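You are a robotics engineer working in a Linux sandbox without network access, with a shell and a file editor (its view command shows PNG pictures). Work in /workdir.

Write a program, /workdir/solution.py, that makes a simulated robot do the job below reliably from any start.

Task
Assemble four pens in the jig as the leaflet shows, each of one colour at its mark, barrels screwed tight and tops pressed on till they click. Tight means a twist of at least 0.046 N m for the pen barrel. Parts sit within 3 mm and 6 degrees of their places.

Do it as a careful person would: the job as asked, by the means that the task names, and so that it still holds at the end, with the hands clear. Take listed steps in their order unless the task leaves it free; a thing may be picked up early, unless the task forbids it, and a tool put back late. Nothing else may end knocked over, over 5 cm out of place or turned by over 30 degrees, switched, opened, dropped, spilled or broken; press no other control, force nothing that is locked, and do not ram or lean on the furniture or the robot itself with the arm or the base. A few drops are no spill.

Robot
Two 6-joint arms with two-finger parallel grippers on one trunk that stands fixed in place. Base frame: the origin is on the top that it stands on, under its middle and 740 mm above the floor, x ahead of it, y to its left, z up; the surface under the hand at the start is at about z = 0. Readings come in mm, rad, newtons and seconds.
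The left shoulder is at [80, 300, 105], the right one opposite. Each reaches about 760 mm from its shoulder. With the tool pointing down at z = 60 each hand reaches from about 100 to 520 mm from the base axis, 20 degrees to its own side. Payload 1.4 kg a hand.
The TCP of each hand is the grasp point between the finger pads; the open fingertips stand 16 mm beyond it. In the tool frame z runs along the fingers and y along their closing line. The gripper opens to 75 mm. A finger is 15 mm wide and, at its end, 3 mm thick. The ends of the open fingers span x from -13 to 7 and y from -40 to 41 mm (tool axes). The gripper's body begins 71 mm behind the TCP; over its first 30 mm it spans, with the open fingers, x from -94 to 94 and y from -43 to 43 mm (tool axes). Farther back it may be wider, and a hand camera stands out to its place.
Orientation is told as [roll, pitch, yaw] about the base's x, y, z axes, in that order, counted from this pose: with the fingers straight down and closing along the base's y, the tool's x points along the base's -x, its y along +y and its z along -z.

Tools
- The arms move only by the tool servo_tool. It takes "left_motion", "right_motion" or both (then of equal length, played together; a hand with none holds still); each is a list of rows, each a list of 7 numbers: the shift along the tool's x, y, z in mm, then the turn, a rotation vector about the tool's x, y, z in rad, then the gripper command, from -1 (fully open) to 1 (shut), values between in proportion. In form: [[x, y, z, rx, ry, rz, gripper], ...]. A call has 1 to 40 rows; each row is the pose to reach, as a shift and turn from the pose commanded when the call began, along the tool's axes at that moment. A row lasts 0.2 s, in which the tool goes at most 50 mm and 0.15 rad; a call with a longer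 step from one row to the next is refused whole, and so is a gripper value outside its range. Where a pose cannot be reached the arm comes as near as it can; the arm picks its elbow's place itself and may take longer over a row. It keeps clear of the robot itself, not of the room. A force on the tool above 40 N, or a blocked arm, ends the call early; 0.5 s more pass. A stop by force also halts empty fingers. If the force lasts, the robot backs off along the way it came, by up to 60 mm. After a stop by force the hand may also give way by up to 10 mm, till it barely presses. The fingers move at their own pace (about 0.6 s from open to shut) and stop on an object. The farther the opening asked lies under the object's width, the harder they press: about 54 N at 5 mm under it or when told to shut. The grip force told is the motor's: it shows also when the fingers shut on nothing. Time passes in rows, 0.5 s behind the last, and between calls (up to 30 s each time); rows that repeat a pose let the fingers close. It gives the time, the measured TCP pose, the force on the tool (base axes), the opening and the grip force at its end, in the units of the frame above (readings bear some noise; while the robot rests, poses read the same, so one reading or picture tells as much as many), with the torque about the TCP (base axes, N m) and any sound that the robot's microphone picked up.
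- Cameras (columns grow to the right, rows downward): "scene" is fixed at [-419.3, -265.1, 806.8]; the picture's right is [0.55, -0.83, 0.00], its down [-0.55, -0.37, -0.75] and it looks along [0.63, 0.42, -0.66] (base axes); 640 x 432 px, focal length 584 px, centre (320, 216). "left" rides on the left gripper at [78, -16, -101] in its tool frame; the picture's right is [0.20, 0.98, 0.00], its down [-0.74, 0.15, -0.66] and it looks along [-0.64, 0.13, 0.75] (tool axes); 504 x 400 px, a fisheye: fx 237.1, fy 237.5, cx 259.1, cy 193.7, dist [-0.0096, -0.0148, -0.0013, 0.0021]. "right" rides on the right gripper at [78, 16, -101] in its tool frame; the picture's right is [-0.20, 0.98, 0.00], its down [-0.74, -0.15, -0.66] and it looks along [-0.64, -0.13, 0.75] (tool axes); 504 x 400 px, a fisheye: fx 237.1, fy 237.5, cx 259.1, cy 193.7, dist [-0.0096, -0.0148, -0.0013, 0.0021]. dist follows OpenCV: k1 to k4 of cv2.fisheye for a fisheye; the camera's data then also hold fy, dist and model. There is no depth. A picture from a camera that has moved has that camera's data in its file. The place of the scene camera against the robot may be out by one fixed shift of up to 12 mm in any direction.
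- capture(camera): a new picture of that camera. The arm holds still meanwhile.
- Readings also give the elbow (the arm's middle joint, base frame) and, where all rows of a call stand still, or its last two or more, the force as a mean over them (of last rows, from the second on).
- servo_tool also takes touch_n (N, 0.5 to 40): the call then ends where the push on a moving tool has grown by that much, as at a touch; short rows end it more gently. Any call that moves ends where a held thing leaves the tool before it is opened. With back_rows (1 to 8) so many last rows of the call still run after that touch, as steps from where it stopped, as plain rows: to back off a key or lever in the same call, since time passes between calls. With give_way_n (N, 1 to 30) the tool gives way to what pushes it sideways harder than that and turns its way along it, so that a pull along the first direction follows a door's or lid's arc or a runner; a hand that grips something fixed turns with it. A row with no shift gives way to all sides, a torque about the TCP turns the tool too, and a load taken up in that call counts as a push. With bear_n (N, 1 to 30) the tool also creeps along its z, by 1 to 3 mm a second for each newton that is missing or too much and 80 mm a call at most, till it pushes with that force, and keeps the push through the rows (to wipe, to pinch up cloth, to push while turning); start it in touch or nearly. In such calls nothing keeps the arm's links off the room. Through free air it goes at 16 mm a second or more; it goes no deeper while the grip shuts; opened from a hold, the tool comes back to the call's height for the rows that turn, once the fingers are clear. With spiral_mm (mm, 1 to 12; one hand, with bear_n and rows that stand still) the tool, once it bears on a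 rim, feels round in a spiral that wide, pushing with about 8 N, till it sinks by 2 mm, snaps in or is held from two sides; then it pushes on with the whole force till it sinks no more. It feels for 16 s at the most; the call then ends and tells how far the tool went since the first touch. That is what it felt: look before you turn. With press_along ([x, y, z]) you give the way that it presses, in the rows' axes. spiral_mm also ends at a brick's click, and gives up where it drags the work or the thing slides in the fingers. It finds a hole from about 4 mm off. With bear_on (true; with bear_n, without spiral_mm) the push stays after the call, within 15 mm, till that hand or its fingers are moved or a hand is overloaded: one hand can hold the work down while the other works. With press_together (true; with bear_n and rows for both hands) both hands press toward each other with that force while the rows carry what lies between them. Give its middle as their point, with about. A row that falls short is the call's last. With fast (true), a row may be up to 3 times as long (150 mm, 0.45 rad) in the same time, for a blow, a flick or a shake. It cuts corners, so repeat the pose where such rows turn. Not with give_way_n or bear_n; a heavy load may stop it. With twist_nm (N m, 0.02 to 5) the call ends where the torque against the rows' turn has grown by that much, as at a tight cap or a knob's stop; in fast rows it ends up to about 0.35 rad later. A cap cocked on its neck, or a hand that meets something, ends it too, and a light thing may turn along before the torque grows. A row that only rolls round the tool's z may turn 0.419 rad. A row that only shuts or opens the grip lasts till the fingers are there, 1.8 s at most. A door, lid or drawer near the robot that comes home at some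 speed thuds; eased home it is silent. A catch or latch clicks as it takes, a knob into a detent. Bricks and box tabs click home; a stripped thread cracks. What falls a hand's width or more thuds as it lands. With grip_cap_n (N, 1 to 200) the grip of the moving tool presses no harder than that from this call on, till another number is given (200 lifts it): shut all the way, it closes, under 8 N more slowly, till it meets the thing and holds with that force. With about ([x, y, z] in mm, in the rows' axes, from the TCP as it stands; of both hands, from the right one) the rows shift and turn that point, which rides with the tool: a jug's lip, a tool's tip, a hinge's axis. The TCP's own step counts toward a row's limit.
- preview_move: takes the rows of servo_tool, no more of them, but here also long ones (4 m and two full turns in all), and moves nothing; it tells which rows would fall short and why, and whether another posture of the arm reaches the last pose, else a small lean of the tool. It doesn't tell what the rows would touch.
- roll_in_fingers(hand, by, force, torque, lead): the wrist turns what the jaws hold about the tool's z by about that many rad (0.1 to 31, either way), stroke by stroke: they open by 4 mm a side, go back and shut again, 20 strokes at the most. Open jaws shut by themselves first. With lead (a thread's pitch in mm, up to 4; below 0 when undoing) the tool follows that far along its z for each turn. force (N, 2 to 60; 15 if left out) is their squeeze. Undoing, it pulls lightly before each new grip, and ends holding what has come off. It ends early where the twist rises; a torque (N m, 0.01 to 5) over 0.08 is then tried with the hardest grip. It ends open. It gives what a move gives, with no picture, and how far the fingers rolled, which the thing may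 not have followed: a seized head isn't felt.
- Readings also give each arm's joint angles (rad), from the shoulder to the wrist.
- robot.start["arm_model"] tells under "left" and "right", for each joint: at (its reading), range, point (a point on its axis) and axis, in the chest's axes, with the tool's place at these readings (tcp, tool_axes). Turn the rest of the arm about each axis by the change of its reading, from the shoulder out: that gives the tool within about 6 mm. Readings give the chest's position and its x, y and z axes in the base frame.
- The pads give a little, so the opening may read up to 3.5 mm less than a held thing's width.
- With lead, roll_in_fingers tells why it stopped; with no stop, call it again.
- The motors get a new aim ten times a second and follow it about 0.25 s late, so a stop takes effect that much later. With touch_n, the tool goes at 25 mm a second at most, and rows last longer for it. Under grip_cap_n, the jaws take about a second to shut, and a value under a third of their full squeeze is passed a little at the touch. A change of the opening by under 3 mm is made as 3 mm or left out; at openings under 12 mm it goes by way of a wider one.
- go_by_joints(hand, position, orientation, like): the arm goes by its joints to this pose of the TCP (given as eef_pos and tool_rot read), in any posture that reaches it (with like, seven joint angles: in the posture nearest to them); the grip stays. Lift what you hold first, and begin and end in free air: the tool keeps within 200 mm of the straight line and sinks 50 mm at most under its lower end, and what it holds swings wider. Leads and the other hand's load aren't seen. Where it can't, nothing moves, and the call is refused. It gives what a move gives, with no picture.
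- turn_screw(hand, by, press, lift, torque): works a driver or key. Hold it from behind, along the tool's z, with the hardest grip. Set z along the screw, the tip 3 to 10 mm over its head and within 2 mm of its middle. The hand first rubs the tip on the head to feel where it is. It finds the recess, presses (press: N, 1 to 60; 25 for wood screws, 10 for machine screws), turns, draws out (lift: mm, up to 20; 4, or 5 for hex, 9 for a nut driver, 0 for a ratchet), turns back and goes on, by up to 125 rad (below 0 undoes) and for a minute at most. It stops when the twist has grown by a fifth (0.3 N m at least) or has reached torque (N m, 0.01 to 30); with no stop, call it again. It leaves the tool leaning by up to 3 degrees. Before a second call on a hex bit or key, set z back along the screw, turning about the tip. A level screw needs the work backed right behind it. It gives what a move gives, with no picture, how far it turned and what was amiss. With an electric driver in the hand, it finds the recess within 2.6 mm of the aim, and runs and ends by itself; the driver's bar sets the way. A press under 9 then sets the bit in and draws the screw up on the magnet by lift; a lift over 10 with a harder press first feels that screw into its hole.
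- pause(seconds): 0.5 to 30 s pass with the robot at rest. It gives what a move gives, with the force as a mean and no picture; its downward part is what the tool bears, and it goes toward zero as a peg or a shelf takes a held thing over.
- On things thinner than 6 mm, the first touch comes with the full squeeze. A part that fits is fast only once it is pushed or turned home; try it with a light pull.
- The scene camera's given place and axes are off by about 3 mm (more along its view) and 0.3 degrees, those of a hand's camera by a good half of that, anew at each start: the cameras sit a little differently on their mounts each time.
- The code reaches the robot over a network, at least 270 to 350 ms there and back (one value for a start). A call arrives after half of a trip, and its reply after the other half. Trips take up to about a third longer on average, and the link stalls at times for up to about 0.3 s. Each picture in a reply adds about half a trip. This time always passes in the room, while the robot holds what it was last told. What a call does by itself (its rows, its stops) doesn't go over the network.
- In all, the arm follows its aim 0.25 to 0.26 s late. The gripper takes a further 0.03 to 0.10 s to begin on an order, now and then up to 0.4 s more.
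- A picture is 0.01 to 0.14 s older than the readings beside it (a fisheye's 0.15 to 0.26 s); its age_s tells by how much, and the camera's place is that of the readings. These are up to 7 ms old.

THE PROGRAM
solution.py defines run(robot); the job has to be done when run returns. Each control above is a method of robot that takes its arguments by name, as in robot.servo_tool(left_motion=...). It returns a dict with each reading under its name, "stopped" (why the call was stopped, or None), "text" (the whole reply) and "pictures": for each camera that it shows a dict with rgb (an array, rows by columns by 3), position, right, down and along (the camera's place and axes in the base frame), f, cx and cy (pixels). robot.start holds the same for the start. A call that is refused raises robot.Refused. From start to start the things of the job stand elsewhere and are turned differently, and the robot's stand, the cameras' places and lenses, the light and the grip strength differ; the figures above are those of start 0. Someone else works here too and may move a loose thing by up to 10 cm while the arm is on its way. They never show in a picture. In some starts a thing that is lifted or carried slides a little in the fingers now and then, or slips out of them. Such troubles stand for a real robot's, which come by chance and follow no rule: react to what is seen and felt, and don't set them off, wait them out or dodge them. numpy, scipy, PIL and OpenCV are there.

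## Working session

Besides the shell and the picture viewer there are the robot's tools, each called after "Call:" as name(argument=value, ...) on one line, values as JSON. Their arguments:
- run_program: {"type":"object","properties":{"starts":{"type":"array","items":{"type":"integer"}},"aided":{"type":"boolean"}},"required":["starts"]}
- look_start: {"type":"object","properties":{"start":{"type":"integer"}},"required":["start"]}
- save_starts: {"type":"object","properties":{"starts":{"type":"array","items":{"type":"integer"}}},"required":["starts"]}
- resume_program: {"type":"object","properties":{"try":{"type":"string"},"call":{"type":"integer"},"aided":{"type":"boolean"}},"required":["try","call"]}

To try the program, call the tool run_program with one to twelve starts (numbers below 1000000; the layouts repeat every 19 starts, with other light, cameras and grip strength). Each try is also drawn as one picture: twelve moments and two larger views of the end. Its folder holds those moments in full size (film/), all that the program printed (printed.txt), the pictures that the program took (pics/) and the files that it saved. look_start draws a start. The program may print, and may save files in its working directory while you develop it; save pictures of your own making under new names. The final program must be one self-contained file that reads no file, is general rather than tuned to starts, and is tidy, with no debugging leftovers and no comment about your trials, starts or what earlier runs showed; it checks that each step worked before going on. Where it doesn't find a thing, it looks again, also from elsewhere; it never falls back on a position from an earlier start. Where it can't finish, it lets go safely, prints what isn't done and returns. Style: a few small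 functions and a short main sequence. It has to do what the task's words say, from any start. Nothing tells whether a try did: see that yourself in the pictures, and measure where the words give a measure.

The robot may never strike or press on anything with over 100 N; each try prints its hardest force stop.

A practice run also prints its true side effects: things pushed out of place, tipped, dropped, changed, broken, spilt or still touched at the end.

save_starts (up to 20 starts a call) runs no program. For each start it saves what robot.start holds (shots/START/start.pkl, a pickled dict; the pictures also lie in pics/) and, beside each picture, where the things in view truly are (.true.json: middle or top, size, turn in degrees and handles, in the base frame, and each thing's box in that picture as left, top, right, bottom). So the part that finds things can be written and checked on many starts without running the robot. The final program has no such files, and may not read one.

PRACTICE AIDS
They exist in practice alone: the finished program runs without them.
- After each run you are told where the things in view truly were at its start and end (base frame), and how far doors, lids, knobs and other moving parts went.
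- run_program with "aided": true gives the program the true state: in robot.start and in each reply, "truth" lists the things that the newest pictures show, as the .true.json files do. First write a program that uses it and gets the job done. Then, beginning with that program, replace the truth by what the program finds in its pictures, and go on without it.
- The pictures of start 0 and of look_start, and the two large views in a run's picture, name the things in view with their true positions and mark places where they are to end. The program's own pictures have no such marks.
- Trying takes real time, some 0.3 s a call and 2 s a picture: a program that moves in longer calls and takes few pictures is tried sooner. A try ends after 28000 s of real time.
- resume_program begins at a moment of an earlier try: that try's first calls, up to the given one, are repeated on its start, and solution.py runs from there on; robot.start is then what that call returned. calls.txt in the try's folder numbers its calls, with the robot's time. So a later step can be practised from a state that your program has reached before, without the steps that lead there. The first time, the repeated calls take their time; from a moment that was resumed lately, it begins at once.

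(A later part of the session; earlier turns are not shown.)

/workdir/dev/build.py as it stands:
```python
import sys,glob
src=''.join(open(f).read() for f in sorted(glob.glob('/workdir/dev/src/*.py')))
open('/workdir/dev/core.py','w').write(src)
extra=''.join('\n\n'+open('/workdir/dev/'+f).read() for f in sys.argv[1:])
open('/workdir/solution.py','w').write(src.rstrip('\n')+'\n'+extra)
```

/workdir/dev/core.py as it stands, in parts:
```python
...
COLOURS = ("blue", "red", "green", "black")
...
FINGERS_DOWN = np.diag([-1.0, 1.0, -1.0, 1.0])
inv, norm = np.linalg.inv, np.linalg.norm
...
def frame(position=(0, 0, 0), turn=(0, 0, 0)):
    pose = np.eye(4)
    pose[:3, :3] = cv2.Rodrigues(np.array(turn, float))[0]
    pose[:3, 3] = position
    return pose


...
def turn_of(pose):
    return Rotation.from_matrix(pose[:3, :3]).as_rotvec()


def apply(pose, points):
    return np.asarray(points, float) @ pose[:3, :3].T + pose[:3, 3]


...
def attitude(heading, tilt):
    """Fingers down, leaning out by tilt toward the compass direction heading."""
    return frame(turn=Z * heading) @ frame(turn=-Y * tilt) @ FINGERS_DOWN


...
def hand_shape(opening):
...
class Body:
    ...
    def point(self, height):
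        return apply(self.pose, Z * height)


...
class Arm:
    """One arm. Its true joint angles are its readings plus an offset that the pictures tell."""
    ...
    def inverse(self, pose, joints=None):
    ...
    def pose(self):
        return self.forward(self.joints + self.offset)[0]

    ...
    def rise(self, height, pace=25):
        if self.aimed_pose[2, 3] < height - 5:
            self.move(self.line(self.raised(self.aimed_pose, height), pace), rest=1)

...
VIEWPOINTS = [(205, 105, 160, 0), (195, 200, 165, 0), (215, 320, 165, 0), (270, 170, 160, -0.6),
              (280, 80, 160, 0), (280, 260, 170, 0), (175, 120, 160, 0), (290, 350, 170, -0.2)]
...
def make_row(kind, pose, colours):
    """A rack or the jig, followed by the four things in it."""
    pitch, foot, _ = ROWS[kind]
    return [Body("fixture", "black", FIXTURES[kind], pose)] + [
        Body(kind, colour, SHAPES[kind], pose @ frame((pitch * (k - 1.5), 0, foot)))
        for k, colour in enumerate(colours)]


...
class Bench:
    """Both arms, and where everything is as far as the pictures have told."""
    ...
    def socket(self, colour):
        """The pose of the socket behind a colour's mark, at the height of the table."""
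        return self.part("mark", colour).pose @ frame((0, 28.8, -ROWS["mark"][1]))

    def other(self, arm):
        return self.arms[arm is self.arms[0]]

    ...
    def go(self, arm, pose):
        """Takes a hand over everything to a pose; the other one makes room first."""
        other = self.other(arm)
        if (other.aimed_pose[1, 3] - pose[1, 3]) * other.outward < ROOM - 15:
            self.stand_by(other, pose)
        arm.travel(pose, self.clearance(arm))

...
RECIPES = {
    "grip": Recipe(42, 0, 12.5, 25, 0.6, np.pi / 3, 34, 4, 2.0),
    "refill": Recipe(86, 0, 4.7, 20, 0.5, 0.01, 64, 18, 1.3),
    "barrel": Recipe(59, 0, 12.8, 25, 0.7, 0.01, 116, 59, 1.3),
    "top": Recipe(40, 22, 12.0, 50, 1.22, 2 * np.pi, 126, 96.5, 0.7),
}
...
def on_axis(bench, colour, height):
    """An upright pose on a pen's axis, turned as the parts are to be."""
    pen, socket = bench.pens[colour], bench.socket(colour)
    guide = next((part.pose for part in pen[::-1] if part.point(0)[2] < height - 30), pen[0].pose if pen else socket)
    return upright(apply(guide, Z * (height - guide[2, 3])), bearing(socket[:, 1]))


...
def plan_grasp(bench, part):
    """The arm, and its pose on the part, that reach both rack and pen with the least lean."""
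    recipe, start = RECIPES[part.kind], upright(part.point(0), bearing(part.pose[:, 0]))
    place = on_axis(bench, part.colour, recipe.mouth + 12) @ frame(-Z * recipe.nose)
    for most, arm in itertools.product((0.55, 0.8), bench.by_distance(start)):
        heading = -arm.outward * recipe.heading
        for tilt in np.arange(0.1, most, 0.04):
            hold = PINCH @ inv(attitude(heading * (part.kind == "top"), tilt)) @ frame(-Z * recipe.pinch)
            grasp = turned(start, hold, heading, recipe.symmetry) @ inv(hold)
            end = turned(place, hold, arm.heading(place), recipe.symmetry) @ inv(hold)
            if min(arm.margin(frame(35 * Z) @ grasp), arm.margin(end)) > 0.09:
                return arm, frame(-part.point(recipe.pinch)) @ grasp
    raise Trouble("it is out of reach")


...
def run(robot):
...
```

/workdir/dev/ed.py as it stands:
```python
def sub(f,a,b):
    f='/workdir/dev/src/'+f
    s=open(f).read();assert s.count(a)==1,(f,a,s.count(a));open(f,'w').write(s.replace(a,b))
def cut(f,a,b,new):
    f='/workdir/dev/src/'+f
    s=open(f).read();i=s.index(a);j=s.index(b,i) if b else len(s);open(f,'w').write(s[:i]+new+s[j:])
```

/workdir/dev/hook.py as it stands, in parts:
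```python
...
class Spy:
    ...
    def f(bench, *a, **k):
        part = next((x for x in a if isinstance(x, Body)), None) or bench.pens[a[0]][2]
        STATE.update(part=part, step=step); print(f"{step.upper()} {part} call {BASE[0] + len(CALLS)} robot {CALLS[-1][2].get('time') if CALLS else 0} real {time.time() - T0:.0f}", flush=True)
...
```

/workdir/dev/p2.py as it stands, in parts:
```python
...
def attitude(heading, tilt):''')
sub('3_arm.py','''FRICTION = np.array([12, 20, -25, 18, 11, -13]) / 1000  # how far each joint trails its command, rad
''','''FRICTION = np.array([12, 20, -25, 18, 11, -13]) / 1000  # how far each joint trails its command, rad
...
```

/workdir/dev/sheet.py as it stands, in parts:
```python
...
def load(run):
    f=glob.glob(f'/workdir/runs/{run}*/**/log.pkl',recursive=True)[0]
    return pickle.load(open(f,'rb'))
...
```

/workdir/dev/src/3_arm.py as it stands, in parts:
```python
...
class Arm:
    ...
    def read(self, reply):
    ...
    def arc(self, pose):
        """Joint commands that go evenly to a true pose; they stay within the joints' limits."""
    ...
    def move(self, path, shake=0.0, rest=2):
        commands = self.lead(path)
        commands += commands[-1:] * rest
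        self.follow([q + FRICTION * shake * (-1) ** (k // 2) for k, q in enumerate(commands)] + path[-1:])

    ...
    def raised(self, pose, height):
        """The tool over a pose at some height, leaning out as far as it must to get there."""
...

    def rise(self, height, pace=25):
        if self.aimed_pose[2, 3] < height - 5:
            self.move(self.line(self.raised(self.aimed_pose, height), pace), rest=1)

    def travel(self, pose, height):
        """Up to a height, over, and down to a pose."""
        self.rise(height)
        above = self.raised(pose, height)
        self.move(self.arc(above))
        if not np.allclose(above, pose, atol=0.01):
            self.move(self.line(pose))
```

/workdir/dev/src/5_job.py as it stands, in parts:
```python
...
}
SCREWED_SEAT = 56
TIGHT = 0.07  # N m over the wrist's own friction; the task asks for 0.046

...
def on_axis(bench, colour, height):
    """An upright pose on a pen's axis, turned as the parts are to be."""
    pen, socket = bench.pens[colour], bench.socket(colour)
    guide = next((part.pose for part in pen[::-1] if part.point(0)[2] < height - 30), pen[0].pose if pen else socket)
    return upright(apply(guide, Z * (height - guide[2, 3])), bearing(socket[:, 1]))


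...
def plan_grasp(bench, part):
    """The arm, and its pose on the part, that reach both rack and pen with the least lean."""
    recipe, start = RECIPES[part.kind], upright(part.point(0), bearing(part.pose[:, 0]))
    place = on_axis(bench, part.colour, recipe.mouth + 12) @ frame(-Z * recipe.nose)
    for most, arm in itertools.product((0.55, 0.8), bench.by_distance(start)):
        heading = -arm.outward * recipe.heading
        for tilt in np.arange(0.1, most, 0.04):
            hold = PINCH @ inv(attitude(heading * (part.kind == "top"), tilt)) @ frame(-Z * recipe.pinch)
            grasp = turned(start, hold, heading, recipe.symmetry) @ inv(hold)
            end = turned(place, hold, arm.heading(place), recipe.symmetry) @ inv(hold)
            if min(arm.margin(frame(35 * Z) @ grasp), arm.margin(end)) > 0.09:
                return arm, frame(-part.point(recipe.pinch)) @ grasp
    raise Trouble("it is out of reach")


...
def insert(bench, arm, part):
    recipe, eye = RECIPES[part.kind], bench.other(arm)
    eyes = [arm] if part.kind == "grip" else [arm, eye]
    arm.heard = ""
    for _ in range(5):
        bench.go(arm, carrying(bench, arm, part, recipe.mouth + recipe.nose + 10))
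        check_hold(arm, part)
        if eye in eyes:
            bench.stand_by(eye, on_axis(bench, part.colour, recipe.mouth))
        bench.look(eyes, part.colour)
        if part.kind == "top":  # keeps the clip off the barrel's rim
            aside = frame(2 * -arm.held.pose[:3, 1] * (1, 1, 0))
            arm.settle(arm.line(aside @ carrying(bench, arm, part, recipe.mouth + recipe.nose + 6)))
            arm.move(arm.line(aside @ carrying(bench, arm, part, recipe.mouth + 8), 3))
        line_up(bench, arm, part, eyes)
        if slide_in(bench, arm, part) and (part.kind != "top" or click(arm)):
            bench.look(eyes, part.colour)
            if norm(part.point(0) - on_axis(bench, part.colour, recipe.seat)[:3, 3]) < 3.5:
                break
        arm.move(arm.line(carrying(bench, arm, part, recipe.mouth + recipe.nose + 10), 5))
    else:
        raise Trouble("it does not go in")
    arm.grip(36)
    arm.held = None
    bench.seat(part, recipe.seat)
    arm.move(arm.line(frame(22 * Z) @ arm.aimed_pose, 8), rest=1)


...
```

```bash
cd /workdir/dev; cat > p3.py <<'E'
from ed import *
sub('5_job.py','''    guide = next((part.pose for part in pen[::-1] if part.point(0)[2] < height - 30), pen[0].pose if pen else socket)
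''','''    guide = pen[-1].pose if pen else socket
''')
sub('5_job.py','frame(-part.point(recipe.pinch)) @ grasp','frame(-apply(start, Z * recipe.pinch)) @ grasp')
E
python3 p3.py; python3 build.py hook.py
cat > dry.py <<'E'
"""Kinematic dry run: row limits, reach, rough clearances."""
import sys,pickle,collections
import core
from core import *
np.set_printoptions(suppress=True,linewidth=200,precision=1)
S=pickle.load(open('/workdir/shots/0/start.pkl','rb'))
class Dry:
    Refused=RuntimeError
    def __init__(s):
        s.start=S;s.r={k:v for k,v in S.items() if k!='pictures'};s.t=0;s.n=0;s.pics=0;s.near={}
    def servo_tool(s,**kw):
        side='left' if 'left_motion' in kw else 'right';rows=np.array(kw[side+'_motion']);arm=s.b.arms[side=='right'];k=3 if kw.get('fast') else 1
        assert len(rows)<=40
        prev=np.eye(4);q=arm.joints
        for r in rows:
            p=frame(r[:3],r[3:6]);d=inv(prev)@p;prev=p
            assert norm(d[:3,3])<=50*k and norm(turn_of(d))<=0.15*k,(norm(d[:3,3]),norm(turn_of(d)))
            P=arm.command@p;q=arm.inverse(P,q)
            m=min((q-arm.limits[0]).min(),(arm.limits[1]-q).min())
            s.note('limit',m*1000,side)
            s.note('hands',norm((P-s.b.other(arm).pose)[:3,3]),side)
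            if not getattr(s,'pressing',0): s.clear(arm,P)
        if getattr(s,'pressing',0): P=arm.pose;q=arm.joints
        s.t+=len(rows)*.2+.8;s.n+=1
        J=np.zeros(7);J[arm.used]=q
        part=s.part
        s.r.update({side+'_eef_pos':P[:3,3],side+'_tool_rot':Rotation.from_matrix((P@inv(FINGERS_DOWN))[:3,:3]).as_euler('xyz'),side+'_joint angles':J,
            side+'_grip_width':arm.opening or RECIPES[part.kind].width,side+'_ft_torque':[0,0,0.2*(arm.opening==0)],'stopped':None,'text':'heard: snap'})
        return dict(s.r)
    def note(s,k,v,w):
        if v<s.near.get(k,(1e9,))[0]: s.near[k]=(round(float(v),1),w,str(s.part))
    def clear(s,arm,P):
        pts=[np.vstack([so.points,(so.points[:,None]+so.points[None]).reshape(-1,3)/2]) for so in hand_shape(arm.opening or 12)]
        pts=apply(P,np.vstack(pts+[[[78,0,-101],[94,20,-90],[94,-20,-90]]]))
        s.note('reachx',1000-(pts[:,0]-0.3*pts[:,2]).max()+s.dx,arm.side)
        if arm.held: pts=np.vstack([pts,apply(P@arm.hold,[[0,0,0],[0,0,20]])]) if min(norm((P@arm.hold)[:2,3]-x) for x in (s.src,s.b.socket(arm.held.colour)[:2,3]))>12 else pts
        for b in s.b.landmarks:
            if b is s.part or b.kind=='mark' or (b.colour==getattr(s.part,'colour',0) and b in s.b.pens[b.colour]): continue
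            if norm((b.pose-P)[:2,3])>220: continue
            L=apply(inv(b.pose),pts)
            for so in b.solids: s.note('gap '+b.kind,(L@so.planes[:,:3].T+so.planes[:,3]).max(1).min(),arm.side)
def survey(b):
    R.b=b;R.part=None
    for arm in b.arms: arm.rise(175)
    for x,y,z,h in VIEWPOINTS:
        for arm in b.arms: b.go(arm,frame((x,y*arm.outward,z))@attitude(h*arm.outward,0.2))
    R.t=0
    rng=np.random.default_rng(seed)
    for kind,x,y,a in (('grip',280,205,0),('refill',280,265,0),('barrel',280,-160,0),('top',280,-230,0),('mark',201.2,20,-np.pi/2)):
        b.rows[kind]=make_row(kind,frame((x+dx+11,y+dy,0),Z*a),list(COLOURS) if kind=='mark' else list(rng.permutation(COLOURS)))
    for g in b.rows['grip'][1:]: g.pose=g.pose@frame(turn=Z*rng.uniform(0,1.05))
def look(b,arms,*a,**k):
    R.pics+=len(arms);b.support=collections.defaultdict(lambda:50);b.views=[]
    for arm in arms:
        if arm.held: arm.held.pose=arm.pose@arm.hold
    return True
Bench.survey=survey;Bench.look=look
def wrapf(name,f):
    g=getattr(core,name)
    def h(*a,**k): f(*a,**k);return g(*a,**k)
    setattr(core,name,h)
def setp(b,p): R.part=p;R.src=p.pose[:2,3].copy()
wrapf('pick',setp);wrapf('screw',lambda b,c:setp(b,b.pens[c][2]))
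_p=Arm.press
def press(a,*x): R.pressing=1;_p(a,*x);R.pressing=0
Arm.press=press
_l=core.lower
def lower(b,arm,part,h,*a,**k): return _l(b,arm,part,max(h,RECIPES[part.kind].seat+RECIPES[part.kind].nose),*a,**k)
core.lower=lower
_g=core.plan_grasp
def pg(b,p):
    r=_g(b,p);R.plans.append(f"{r[0].side[0]}{np.degrees(np.arccos(-r[1][2,2])):.0f}");return r
core.plan_grasp=pg
L=((0,0),(50,-50),(-50,0),(50,100),(50,0),(0,50))
for seed in map(int,sys.argv[1:]):
    dx,dy=L[seed%6];R=Dry();R.dx=dx;R.plans=[]
    try: core.run(R)
    except Exception as e:
        import traceback;traceback.print_exc()
    print((dx,dy),'time',round(R.t),'calls',R.n,'pics',R.pics,' '.join(R.plans));print('   ',R.near,flush=True)
E
(python3 dry.py 0 1 2 > /tmp/d1.txt 2>&1 &  python3 dry.py 3 4 5 > /tmp/d2.txt 2>&1; wait); cat /tmp/d1.txt /tmp/d2.txt
```

```text
(0, 0) time 1234 calls 373 pics 128 l6 l6 l6 l6 l13 l10 l6 l6 r22 r17 r13 r10 r17 r10 r8 r6
    {'limit': (-30.6, 'right', 'red top'), 'hands': (209.6, 'right', 'green barrel'), 'reachx': (576.5, 'left', 'None'), 'gap fixture': (-6.8, 'left', 'black grip'), 'gap grip': (8.4, 'left', 'green grip'), 'gap refill': (6.5, 'left', 'red grip'), 'gap barrel': (8.4, 'right', 'black barrel'), 'gap top': (13.4, 'right', 'red top')}
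(50, -50) time 1232 calls 374 pics 128 l13 l6 l6 l6 l22 l15 l10 l8 r19 r15 r13 r10 r15 r10 r8 r6
    {'limit': (-1.5, 'right', 'red barrel'), 'hands': (209.1, 'right', 'red barrel'), 'reachx': (584.4, 'left', 'black grip'), 'gap fixture': (-6.5, 'left', 'red grip'), 'gap grip': (12.0, 'left', 'green grip'), 'gap refill': (7.8, 'left', 'black grip'), 'gap barrel': (7.7, 'right', 'red barrel'), 'gap top': (12.8, 'right', 'blue top')}
(-50, 0) time 1244 calls 373 pics 128 l6 l6 l6 l6 l13 l8 l6 l6 r19 r15 r13 r10 r15 r10 r6 r6
    {'limit': (4.4, 'right', 'blue top'), 'hands': (210.0, 'right', 'None'), 'reachx': (526.5, 'left', 'None'), 'gap fixture': (-6.4, 'left', 'black grip'), 'gap grip': (7.8, 'left', 'black grip'), 'gap refill': (6.6, 'left', 'red grip'), 'gap barrel': (9.8, 'left', 'blue barrel'), 'gap top': (13.6, 'right', 'red top')}
/workdir/dev/core.py:506: RuntimeWarning: invalid value encountered in divide
  return list(path + 0.75 * abs(FRICTION) * np.clip(steps / pace * 10, -1, 1))
Traceback (most recent call last):
  File "/workdir/dev/dry.py", line 77, in <module>
    try: core.run(R)
         ~~~~~~~~^^^
  File "/workdir/dev/core.py", line 1013, in run
    insert(bench, pick(bench, part), part)
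    ~~~~~~^^^^^^^^^^^^^^^^^^^^^^^^^^^^^^^^
  File "/workdir/dev/core.py", line 958, in insert
    bench.go(arm, carrying(bench, arm, part, recipe.mouth + recipe.nose + 10))
    ~~~~~~~~^^^^^^^^^^^^^^^^^^^^^^^^^^^^^^^^^^^^^^^^^^^^^^^^^^^^^^^^^^^^^^^^^^
  File "/workdir/dev/core.py", line 703, in go
    arm.travel(pose, self.clearance(arm))
    ~~~~~~~~~~^^^^^^^^^^^^^^^^^^^^^^^^^^^
  File "/workdir/dev/core.py", line 571, in travel
    self.move(self.line(pose))
    ~~~~~~~~~^^^^^^^^^^^^^^^^^
  File "/workdir/dev/core.py", line 517, in move
    self.follow([q + FRICTION * shake * (-1) ** (k // 2) for k, q in enumerate(commands)] + path[-1:])
    ~~~~~~~~~~~^^^^^^^^^^^^^^^^^^^^^^^^^^^^^^^^^^^^^^^^^^^^^^^^^^^^^^^^^^^^^^^^^^^^^^^^^^^^^^^^^^^^^^^
  File "/workdir/dev/core.py", line 510, in follow
    raise Trouble(f"the {self.side} arm cannot reach that far")
core.Trouble: the right arm cannot reach that far
(50, 100) time 1094 calls 324 pics 106 l6 l6 l6 l6 l8 l6 l6 l6 l13 r31 r24 r17 l17 r26
    {'limit': (47.7, 'left', 'green barrel'), 'hands': (208.5, 'left', 'blue top'), 'reachx': (567.4, 'left', 'blue grip'), 'gap fixture': (-5.7, 'left', 'black grip'), 'gap grip': (7.1, 'left', 'black grip'), 'gap refill': (6.0, 'left', 'green grip'), 'gap barrel': (9.3, 'left', 'red barrel'), 'gap top': (12.1, 'left', 'blue top')}
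(50, 0) time 1227 calls 373 pics 128 l6 l6 l6 l6 l17 l13 l8 l6 r24 r19 r15 r13 r19 r15 r10 r6
    {'limit': (-93.7, 'right', 'blue top'), 'hands': (209.1, 'right', 'green barrel'), 'reachx': (568.2, 'left', 'green grip'), 'gap fixture': (-6.6, 'left', 'green grip'), 'gap grip': (14.1, 'left', 'green grip'), 'gap refill': (8.3, 'left', 'black grip'), 'gap barrel': (7.7, 'right', 'green barrel'), 'gap top': (12.5, 'right', 'blue top')}
(0, 50) time 1238 calls 372 pics 128 l6 l6 l6 l6 l10 l6 l6 l6 r26 r22 r17 r13 r24 r17 r10 r8
    {'limit': (-12.6, 'right', 'green top'), 'hands': (210.0, 'right', 'None'), 'reachx': (568.1, 'left', 'blue grip'), 'gap fixture': (-6.0, 'left', 'black grip'), 'gap grip': (10.5, 'left', 'black grip'), 'gap refill': (7.1, 'left', 'blue grip'), 'gap barrel': (9.4, 'left', 'blue barrel'), 'gap top': (12.3, 'right', 'blue top')}
```

```bash
cd /workdir/dev; wc -l src/*; cat > p4.py <<'E'
from ed import *
cut('3_arm.py','    def rise(self',None,'''    def travel(self, pose, height):
        """Up to a height, over, and down to a pose."""
        start = self.aimed_pose
        for stop in self.raised(start, height), self.raised(pose, height), pose:
            if not np.allclose(stop, self.aimed_pose, atol=0.02):
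                self.move(self.arc(stop), rest=1)


''')
sub('5_job.py','''    place = on_axis(bench, part.colour, recipe.mouth + 12) @ frame(-Z * recipe.nose)
''','''    place = on_axis(bench, part.colour, recipe.mouth + HOVER)
''')
sub('5_job.py','SCREWED_SEAT = 56\n','HOVER = 11  # of a part\'s foot over the mouth, on arrival\nSCREWED_SEAT = 56\n')
s=open('src/5_job.py').read().replace('recipe.mouth + recipe.nose + 10','recipe.mouth + recipe.nose + HOVER').replace('frame(22 * Z)','frame(30 * Z)');open('src/5_job.py','w').write(s)
E
python3 p4.py; python3 build.py hook.py; sed -i 's/    for arm in b.arms: arm.rise(175)\n//; /arm.rise(175)/d' dry.py; sed -i "s/.max(1).min(),arm.side)/.max(1).min(),(arm.side,str(P[:3,3]),str(b.pose[:3,3]),bool(arm.held)))/" dry.py
(python3 dry.py 0 1 2 > /tmp/d1.txt 2>&1 &  python3 dry.py 3 4 5 > /tmp/d2.txt 2>&1; wait); cat /tmp/d1.txt /tmp/d2.txt
```

```text
  168 src/1_geometry.py
  195 src/2_vision.py
  210 src/3_arm.py
  232 src/4_bench.py
  214 src/5_job.py
 1019 total
(0, 0) time 1241 calls 373 pics 128 l6 l6 l6 l6 l13 l10 l6 l6 r22 r17 r13 r10 r19 r15 r13 r10
    {'limit': (48.5, 'left', 'red barrel'), 'hands': (209.6, 'right', 'green barrel'), 'reachx': (576.2, 'left', 'None'), 'gap fixture': (-6.8, ('left', '[238.4 -62.3  42.7]', '[212.2  20.    0. ]', True), 'black grip'), 'gap grip': (8.4, ('left', '[218.  204.1  56.4]', '[266. 205.   3.]', False), 'green grip'), 'gap refill': (6.5, ('left', '[311.9 206.3  44.8]', '[316. 265.   3.]', False), 'red grip'), 'gap barrel': (8.4, ('right', '[241.3 -61.1 126.6]', '[241.  -8.  59.]', False), 'black barrel'), 'gap top': (12.9, ('right', '[ 362.2 -232.6   53.7]', '[ 316. -230.   15.]', False), 'red top')}
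(50, -50) time 1235 calls 374 pics 128 l13 l6 l6 l6 l22 l15 l10 l8 r19 r15 r13 r10 r17 r15 r10 r10
    {'limit': (-1.5, 'right', 'red barrel'), 'hands': (209.1, 'right', 'red barrel'), 'reachx': (584.4, 'left', 'black grip'), 'gap fixture': (-6.5, ('left', '[288.5  -0.6  43.4]', '[262.2 -30.    0. ]', True), 'red grip'), 'gap grip': (12.0, ('left', '[362.7 157.2  43.7]', '[316. 155.   3.]', False), 'green grip'), 'gap refill': (7.8, ('left', '[411.4 156.6  42.7]', '[416. 215.   3.]', False), 'black grip'), 'gap barrel': (7.7, ('right', '[295.2   4.3 124.4]', '[291.  54.  59.]', False), 'red barrel'), 'gap top': (12.5, ('right', '[ 412.2 -282.3   53. ]', '[ 366. -280.   15.]', False), 'blue top')}
(-50, 0) time 1248 calls 373 pics 128 l6 l6 l6 l6 l13 l8 l6 l6 r19 r15 r13 r10 r17 r13 r10 r8
    {'limit': (49.3, 'right', 'black barrel'), 'hands': (210.0, 'right', 'None'), 'reachx': (526.2, 'left', 'None'), 'gap fixture': (-6.4, ('left', '[188.7 -61.9  43.2]', '[162.2  20.    0. ]', True), 'black grip'), 'gap grip': (7.8, ('left', '[163.2 207.7  46.7]', '[216. 205.   3.]', False), 'black grip'), 'gap refill': (6.6, ('left', '[311.9 206.5  44.8]', '[316. 265.   3.]', False), 'red grip'), 'gap barrel': (9.8, ('left', '[188.6 100.9 124.6]', '[191.  48.  56.]', False), 'blue barrel'), 'gap top': (13.3, ('right', '[ 312.3 -232.5   54.6]', '[ 266. -230.   15.]', False), 'red top')}
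(50, 100) time 1261 calls 375 pics 128 l6 l6 l6 l6 l8 l6 l6 l6 l13 r29 r22 r17 l17 r29 r22 r17
    {'limit': (47.0, 'right', 'black top'), 'hands': (208.5, 'left', 'blue top'), 'reachx': (567.4, 'left', 'blue grip'), 'gap fixture': (-5.7, ('left', '[288.6  37.4  44.2]', '[262.2 120.    0. ]', True), 'black grip'), 'gap grip': (7.1, ('left', '[269.4 305.   56.2]', '[316. 305.   3.]', False), 'black grip'), 'gap refill': (6.0, ('left', '[311.7 305.2  45.1]', '[316. 365.   3.]', False), 'green grip'), 'gap barrel': (9.3, ('left', '[289.9 144.8 123.6]', '[291.  92.  56.]', False), 'red barrel'), 'gap top': (12.1, ('left', '[ 311.3 -130.4   58.6]', '[ 266. -130.   15.]', False), 'blue top')}
(50, 0) time 1234 calls 373 pics 128 l6 l6 l6 l6 l17 l13 l8 l6 r24 r19 r15 r13 r24 r17 r15 r10
    {'limit': (13.6, 'right', 'green barrel'), 'hands': (209.1, 'right', 'green barrel'), 'reachx': (568.2, 'left', 'green grip'), 'gap fixture': (-6.6, ('left', '[288.4  -6.6  43.3]', '[262.2  20.    0. ]', True), 'green grip'), 'gap grip': (14.1, ('left', '[288.4  -6.6  43.3]', '[291. -64.   4.]', True), 'green grip'), 'gap refill': (8.3, ('left', '[261.9 206.5  45.5]', '[266. 265.   3.]', False), 'black grip'), 'gap barrel': (7.7, ('right', '[295.4  -1.5 124.9]', '[291.  48.  59.]', False), 'green barrel'), 'gap top': (12.0, ('right', '[ 311.7 -233.6   54. ]', '[ 266. -230.   15.]', False), 'blue top')}
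(0, 50) time 1246 calls 372 pics 128 l6 l6 l6 l6 l10 l6 l6 l6 r26 r22 r17 r13 r26 r19 r15 r10
    {'limit': (46.7, 'left', 'black refill'), 'hands': (210.0, 'right', 'None'), 'reachx': (568.1, 'left', 'blue grip'), 'gap fixture': (-6.0, ('left', '[238.6 -12.2  43.9]', '[212.2  70.    0. ]', True), 'black grip'), 'gap grip': (10.5, ('left', '[218.9 254.8  57.3]', '[266. 255.   3.]', False), 'black grip'), 'gap refill': (7.1, ('left', '[361.9 255.8  44.2]', '[366. 315.   3.]', False), 'blue grip'), 'gap barrel': (9.4, ('left', '[240.3 149.9 124. ]', '[241.  98.  56.]', False), 'blue barrel'), 'gap top': (11.4, ('right', '[ 261.9 -184.6   54.1]', '[ 216. -180.   15.]', False), 'blue top')}
```

```bash
cd /workdir/dev; ls; wc -l src/*; cat src/1_geometry.py src/2_vision.py
```

```text
a1.py
a2.py
a3.py
a4.py
a5.py
a6.py
base.py
build.py
core.py
dbg.py
dry.py
e1.py
e2.py
e3.py
e4.py
e5.py
e6.py
e7.py
ed.py
hook.py
kin.py
m1.py
m2.pkl
m2.py
p1.py
p2.py
p3.py
p4.py
sheet.py
src
t1.py
t10.py
t11.py
t12.py
t13.py
t14.py
t15.py
t16.py
t2.py
t3.py
t4.py
t5.py
t6.py
t7.py
t8.py
t9.py
vis.py
z.py
  168 src/1_geometry.py
  195 src/2_vision.py
  205 src/3_arm.py
  232 src/4_bench.py
  215 src/5_job.py
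 1015 total
"""Assembles four click pens in their jig: grips, refills, barrels, tops.

The arms' readings are too loose for these parts, so every picture is matched
against a model of the bench, which tells where the hands and parts truly are.
Lengths are in mm; poses are 4 x 4 matrices in the base frame.
"""
import itertools
from collections import namedtuple

import cv2
import numpy as np
from scipy.linalg import expm
from scipy.ndimage import map_coordinates
from scipy.optimize import least_squares
from scipy.spatial import ConvexHull
from scipy.spatial.transform import Rotation

COLOURS = ("blue", "red", "green", "black")
X, Y, Z = np.eye(3)
FINGERS_DOWN = np.diag([-1.0, 1.0, -1.0, 1.0])
inv, norm = np.linalg.inv, np.linalg.norm


class Trouble(Exception):
    """A step that did not work."""


# ---------------------------------------------------------------- geometry

def frame(position=(0, 0, 0), turn=(0, 0, 0)):
    pose = np.eye(4)
    pose[:3, :3] = cv2.Rodrigues(np.array(turn, float))[0]
    pose[:3, 3] = position
    return pose


def frame_of(position, axes):
    return frame(position, Rotation.from_matrix(np.transpose(axes)).as_rotvec())


def turn_of(pose):
    return Rotation.from_matrix(pose[:3, :3]).as_rotvec()


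def apply(pose, points):
    return np.asarray(points, float) @ pose[:3, :3].T + pose[:3, 3]


def wrap(angle, period=2 * np.pi):
    return (angle + period / 2) % period - period / 2


def bearing(vector):
    return np.arctan2(vector[1], vector[0])


def hinge(axis, point):
    """The twist that turns about a line."""
    return np.r_[axis, np.cross(point, axis)]


def slide(axis):
    return np.r_[0, 0, 0, axis]


def motion(twist):
    a, b, c, x, y, z = twist
    return expm(np.array([[0, -c, b, x], [c, 0, -a, y], [-b, a, 0, z], [0, 0, 0, 0]]))


def upright(point, heading):
    return frame(point, Z * heading)


def attitude(heading, tilt):
    """Fingers down, leaning out by tilt toward the compass direction heading."""
    return frame(turn=Z * heading) @ frame(turn=-Y * tilt) @ FINGERS_DOWN


# ---------------------------------------------------------------- shapes

class Solid:
    """A convex piece of a body. The outline of a dark one is measured in pictures."""

    def __init__(self, points, dark=False):
        self.points, self.dark = np.array(points, float), dark
        self.planes = np.unique(ConvexHull(self.points).equations.round(4), axis=0)


def lathe(profile, dark=False, sides=20, at=(0, 0)):
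    """A turned solid from its (radius, height) pairs."""
    angles = np.arange(sides) * 2 * np.pi / sides
    ring = np.c_[np.cos(angles), np.sin(angles)]
    return Solid([[*(at + radius * point), height] for radius, height in profile for point in ring], dark)


def rod(radius, low, high, **details):
    return lathe([(radius, low), (radius, high)], **details)


def block(xs, ys, zs, dark=False):
    return Solid(list(itertools.product(xs, ys, zs)), dark)


def hand_shape(opening):
    sections = [(15.5, 6.2, -5.8, 0.0, 0.0, 2.8, 2.2), (-11.2, 6.3, -29.4, 0.8, 0.9, 7.5, 5.0),
                (-52.0, 6.4, -66.5, 3.3, 3.6, 24.4, 15.0)]
    rings = [[[near, a, z], [far, b, z], [near, c, z], [far, d, z]]
             for z, near, far, a, b, c, d in sections]
    fingers = [Solid((np.array(lower + upper) + Y * opening / 2) * (1, side, 1), dark=True)
               for side in (1, -1) for lower, upper in zip(rings, rings[1:])]
    roots = [block((-66, 7), side * (opening / 2 + np.array([2, 25])), (-66, -52)) for side in (1, -1)]
    return fingers + roots + [block((-94, 5), (-50, 50), (-100, -62)), rod(36, -190, -100, sides=8)]


SHAPES = {
    "grip": [rod(7.09, 16, 50, dark=True, sides=6), rod(4.7, 50, 60), lathe([(2, 0), (6, 16)], sides=8)],
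    "refill": [rod(2.6, 53.7, 98, dark=True), rod(2.0, 0, 53.7, sides=8)],
    "barrel": [rod(6.33, 5, 70, dark=True), rod(7, 0, 5)],
    "top": [lathe([(6.35, 30), (6.35, 40), (5.4, 44)], dark=True), rod(3.3, 44, 54, sides=8),
            rod(3.5, 22, 30, sides=8), block((-1.5, 1.5), (-10, -6), (0, 40))],
    "mark": [block((-19, 19), (-6.63, 6.63), (0, 0.02), dark=True)],
}
FIXTURES = {
    "grip": [block((-100, 100), (-25, 25), (0, 28))],
    "refill": [block((-100, 100), (-25, 25), (0, 28))],
    "barrel": [block((-100, 100), (-16, 16), (0, 30))],
    "top": [block((-100, 100), (-6, 6), (0, 45))],
    "mark": [rod(16, 4, 34, at=(56 * k - 84, 28.8)) for k in range(4)]
    + [rod(3.85, 4, 5, dark=True, at=(x, 41.5)) for x in (-55.8, 55.8)],
}
# Each kind stands in a row of four: pitch, height of the feet, height of the colour in view.
ROWS = {"grip": (50, 3, 40), "refill": (50, 3, 79), "barrel": (50, 3, 51),
        "top": (50, 15, 52), "mark": (56, 4.6, 4.6)}


class Body:
    def __init__(self, kind, colour, solids, pose):
        self.kind, self.colour, self.solids, self.pose = kind, colour, solids, pose

    def __str__(self):
        return f"{self.colour} {self.kind}"

    def point(self, height):
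        return apply(self.pose, Z * height)


class Freedom:
    """Ways in which some bodies and cameras may be off together; each twist is one sigma long."""

    def __init__(self, members, twists):
        self.members, self.twists = members, np.transpose(twists)
        self.amount = np.zeros(len(twists))

    def move(self, step):
        self.amount += step
        shift = motion(self.twists @ step)
        for member in self.members:
            member.pose = shift @ member.pose


def play_of(members, pose, shifts, turns):
    """Freedom to shift along and turn about the axes of a pose."""
    axes, origin = pose[:3, :3].T, pose[:3, 3]
    return Freedom(members, [slide(a) * s for a, s in zip(axes, shifts) if s]
                   + [hinge(a, origin) * s for a, s in zip(axes, turns) if s])


# ---------------------------------------------------------------- pictures

def colour_labels(rgb, strict=1.0):
    """Each pixel's index in COLOURS, or -1. Less strict, it takes pale and shiny ones too."""
    image = cv2.GaussianBlur(rgb.astype(np.float32), (0, 0), 0.8) + 4
    grey = image.mean(2)
    image /= np.median(image[grey > np.percentile(grey, 65)], axis=0)
    r, g, b = image.transpose(2, 0, 1)
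    labels = np.full(grey.shape, -1)
    labels[image.max(2) < 0.42 ** strict] = 3
    labels[(b > 1.35 ** strict * g) & (b > 1.5 ** strict * r) & (b > 0.15)] = 0
    labels[(r > 1.7 ** strict * g) & (r > 1.6 ** strict * b) & (r > 0.2)] = 1
    labels[(g > 1.35 ** strict * r) & (g > 1.2 ** strict * b) & (g > 0.12)] = 2
    return labels


def lookup(labels, pixels):
    return map_coordinates(labels, pixels.T[::-1], order=0, mode="nearest")


def silhouette(points, eye, spacing):
    """Points along the outline of a convex solid as seen from eye, and their directions."""
    rays = points - eye
    ahead = rays.mean(0) / norm(rays.mean(0))
    across = np.cross(ahead, (0.3, 0.5, 0.81))
    flat = np.c_[rays @ across, rays @ np.cross(ahead, across)] / (rays @ ahead)[:, None]
    corners = points[cv2.convexHull((1000 * flat).astype(np.float32), returnPoints=False).ravel()]
    sides = np.roll(corners, -1, axis=0) - corners
    lengths = norm(sides, axis=1)
    ends = np.r_[0, np.cumsum(lengths)]
    marks = np.arange(spacing / 2, ends[-1], spacing)
    side = np.searchsorted(ends, marks) - 1
    directions = sides[side] / lengths[side, None]
    return corners[side] + directions * (marks - ends[side])[:, None], directions


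class View:
    """A fisheye picture, with the pose of its camera and the hand that carries it."""

    def __init__(self, picture, pose, hand):
        self.picture, self.pose, self.hand = picture, pose, hand
        self.focal = np.array([picture["f"], picture["fy"]])
        self.centre = np.array([picture["cx"], picture["cy"]])
        self.lens = np.r_[picture["dist"][::-1], 1]
        self.ink = cv2.GaussianBlur(picture["rgb"].astype(np.float32), (0, 0), 0.6).min(2)
        self.labels, self.tints = colour_labels(picture["rgb"]), colour_labels(picture["rgb"], 0.55)

    def project(self, points):
        local = apply(inv(self.pose), points)
        radius = norm(local[..., :2], axis=-1, keepdims=True) + 1e-9
        angle = np.arctan2(radius, local[..., 2:])
        bent = angle * np.polyval(self.lens, np.minimum(angle, 1.5) ** 2)
        return local[..., :2] / radius * bent * self.focal + self.centre

    def drop(self, pixels, height):
        """Where the rays through these pixels cross a level plane."""
        flat = (pixels - self.centre) / self.focal
        angle = bent = norm(flat, axis=-1, keepdims=True) + 1e-9
        for _ in range(8):
            angle = bent / np.polyval(self.lens, angle ** 2)
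        rays = np.c_[flat / bent * np.sin(angle), np.cos(angle)] @ self.pose[:3, :3].T
        return self.pose[:3, 3] + rays * (height - self.pose[2, 3]) / rays[:, 2:]

    def inside(self, pixels, margin=6):
        size = np.array(self.ink.shape[::-1])
        return (((pixels > margin) & (pixels < size - 1 - margin)).all(-1)
                & (norm(pixels - self.centre, axis=-1) < 246 - margin))

    def visible(self, points, owners, bodies, margin=0.8):
        """Which points lie in the picture with no other solid in front and no dark one behind."""
        clear = self.inside(self.project(points))
        for body in dict.fromkeys([*bodies, self.hand]):
            eye, ends = apply(inv(body.pose), self.pose[:3, 3]), apply(inv(body.pose), points)
            for solid in body.solids:
                outside = solid.planes[:, :3] @ eye + solid.planes[:, 3] - margin
                slope = (ends - eye) @ solid.planes[:, :3].T + 1e-9
                cross = -outside / slope
                enter = np.where(slope < 0, cross, 0).max(1, initial=0)
                leave = np.where(slope > 0, cross, np.inf).min(1, initial=3 if solid.dark else 1)
                clear &= (enter >= leave) | (owners == hash((body, solid)))
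        return clear

    def features(self, targets, bodies, outline):
        """Visible points of the targets' dark solids, on their outlines or inside them."""
        found = []
        for k, body in enumerate(targets):
            for solid in (s for s in body.solids if s.dark):
                corners = apply(body.pose, solid.points)
                points, directions = silhouette(corners, self.pose[:3, 3], 1.5 if outline else 8)
                if not outline:
                    points = 0.5 * points + 0.5 * corners.mean(0)
                found += [(p, d, k, hash((body, solid))) for p, d in zip(points, directions)]
        points, directions, index, owners = map(np.array, zip(*found))
        keep = self.visible(points, owners, bodies)
        return points[keep], directions[keep], index[keep]

    def edges(self, targets, bodies, reach):
        """Looks across the expected outlines for the step from a part to what is behind it."""
        points, directions, index = self.features(targets, bodies, outline=True)
        pixels = self.project(points)
        along = self.project(points + 0.01 * directions) - pixels
        along /= norm(along, axis=1, keepdims=True) + 1e-12
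        outward = along[:, ::-1] * (1, -1)
        offsets = np.arange(-reach - 1.5, reach + 1.6, 0.5)
        line = pixels[:, None] + outward[:, None] * offsets[:, None]
        ink = np.mean([map_coordinates(self.ink, (line + k * along[:, None]).T[::-1], order=1).T
                       for k in (-1, 0, 1)], axis=0)
        rise = ink[:, 4:] - ink[:, :-4]
        peak = np.argmax(rise[:, 1:-1], axis=1) + 1
        a, b, c = (rise[np.arange(len(rise)), peak + k] for k in (-1, 0, 1))
        offset = offsets[2:-2][peak] + 0.25 * (a - c) / np.minimum(a - 2 * b + c, -1e-6)
        pixels = pixels + outward * np.clip(offset, -reach, reach)[:, None]
        colours = np.array([COLOURS.index(body.colour) for body in targets])[index]
        good = ((b > 10) & (b >= a) & (b >= c) & (lookup(self.tints, pixels - 1.5 * outward) == colours)
                & (lookup(self.labels, pixels + 2.5 * outward) != colours))
        local = np.array([inv(body.pose) for body in targets])[index]
        local = np.einsum("nij,nj->ni", local, np.c_[points, np.ones(len(points))])
        return index[good], local[good], pixels[good], outward[good]

    def sensitivity(self, points, index, targets, freedoms):
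        """Pixel shift of each point for one sigma of each freedom."""
        pixels = self.project(points)
        slope = np.stack([self.project(points + 0.01 * a) - pixels for a in (X, Y, Z)], -1) / 0.01
        wrench = np.concatenate([np.cross(points[:, None], slope), slope], -1)
        signs = [np.array([(t in f.members) - (self in f.members) for t in targets]) for f in freedoms]
        return np.concatenate([wrench @ f.twists * sign[index, None, None]
                               for f, sign in zip(freedoms, signs)], -1)

    def distances(self):
        """For each colour, how far each pixel lies from its patches; below zero within them."""
        def spread(mask):
            return cv2.distanceTransform(mask.astype(np.uint8), cv2.DIST_L2, 5)
        return np.array([np.minimum(spread(self.labels != k), 10) - np.minimum(spread(self.labels == k), 2)
                         for k in range(4)])


def advance(freedoms, step):
    for freedom in freedoms:
        freedom.move(step[:len(freedom.amount)])
        step = step[len(freedom.amount):]


def align(views, targets, bodies, freedom):
    """Rough fit: searches one freedom at random till the targets lie on patches of their colours."""
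    colours = np.array([COLOURS.index(body.colour) for body in targets])
    marks = []
    for view in views:
        points, _, index = view.features(targets, bodies, outline=False)
        marks.append((view.project(points), view.sensitivity(points, index, targets, [freedom]),
                      colours[index], view.distances()))
    random = np.random.default_rng(0)
    best = np.zeros((1, len(freedom.amount)))
    for spread in 1.3 * 0.6 ** np.arange(6):
        trials = best[random.integers(len(best), size=800)]
        trials = np.r_[best, trials + spread * random.normal(size=trials.shape)]
        cost = 2 * ((freedom.amount + trials) ** 2).sum(1)
        for pixels, slopes, colour, distances in marks:
            column, row = np.moveaxis(pixels[..., None] + slopes @ trials.T, 1, 0)
            layer = np.broadcast_to(colour[:, None], row.shape)
            cost += map_coordinates(distances, [layer, row, column], order=1, mode="nearest").sum(0)
        best = trials[np.argsort(cost)[:12]]
    freedom.move(best[0])


def fit(views, targets, bodies, freedoms, reaches=(5, 3, 2)):
    """Fine fit: moves the freedoms till the outlines lie on the pictures' edges.

    Returns how many edge points bear out each target."""
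    for reach in reaches:
        edges = [view.edges(targets, bodies, reach) for view in views]
        for _ in range(4):
            poses = np.array([body.pose for body in targets])
            slopes, misses = [], []
            for view, (index, local, pixels, outward) in zip(views, edges):
                points = np.einsum("nij,nj->ni", poses[index], local)[:, :3]
                slope = view.sensitivity(points, index, targets, freedoms)
                slopes.append(np.einsum("ni,nik->nk", outward, slope))
                misses.append(((pixels - view.project(points)) * outward).sum(1))
            slopes, misses = np.vstack(slopes), np.concatenate(misses)
            slopes = np.c_[slopes, np.full(len(misses), 0.2)]  # blur widens or narrows all outlines
            weighted = slopes.T * 2 / (1 + (4 * misses / reach) ** 2)
            amounts = np.concatenate([f.amount for f in freedoms] + [[0]])
            advance(freedoms, np.linalg.solve(weighted @ slopes + np.eye(len(amounts)),
                                              weighted @ misses - amounts))
    index = np.concatenate([e[0] for e in edges])
    return dict(zip(targets, np.bincount(index, np.exp(-(misses / 0.8) ** 2), len(targets))))


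def cover(views, body, bodies):
    """The share of a body's visible points that show its colour, and their number."""
    hits = [lookup(view.tints, view.project(view.features([body], bodies, outline=False)[0])) for view in views]
    hits = np.concatenate(hits) == COLOURS.index(body.colour)
    return hits.sum() / max(len(hits), 1), len(hits)
```

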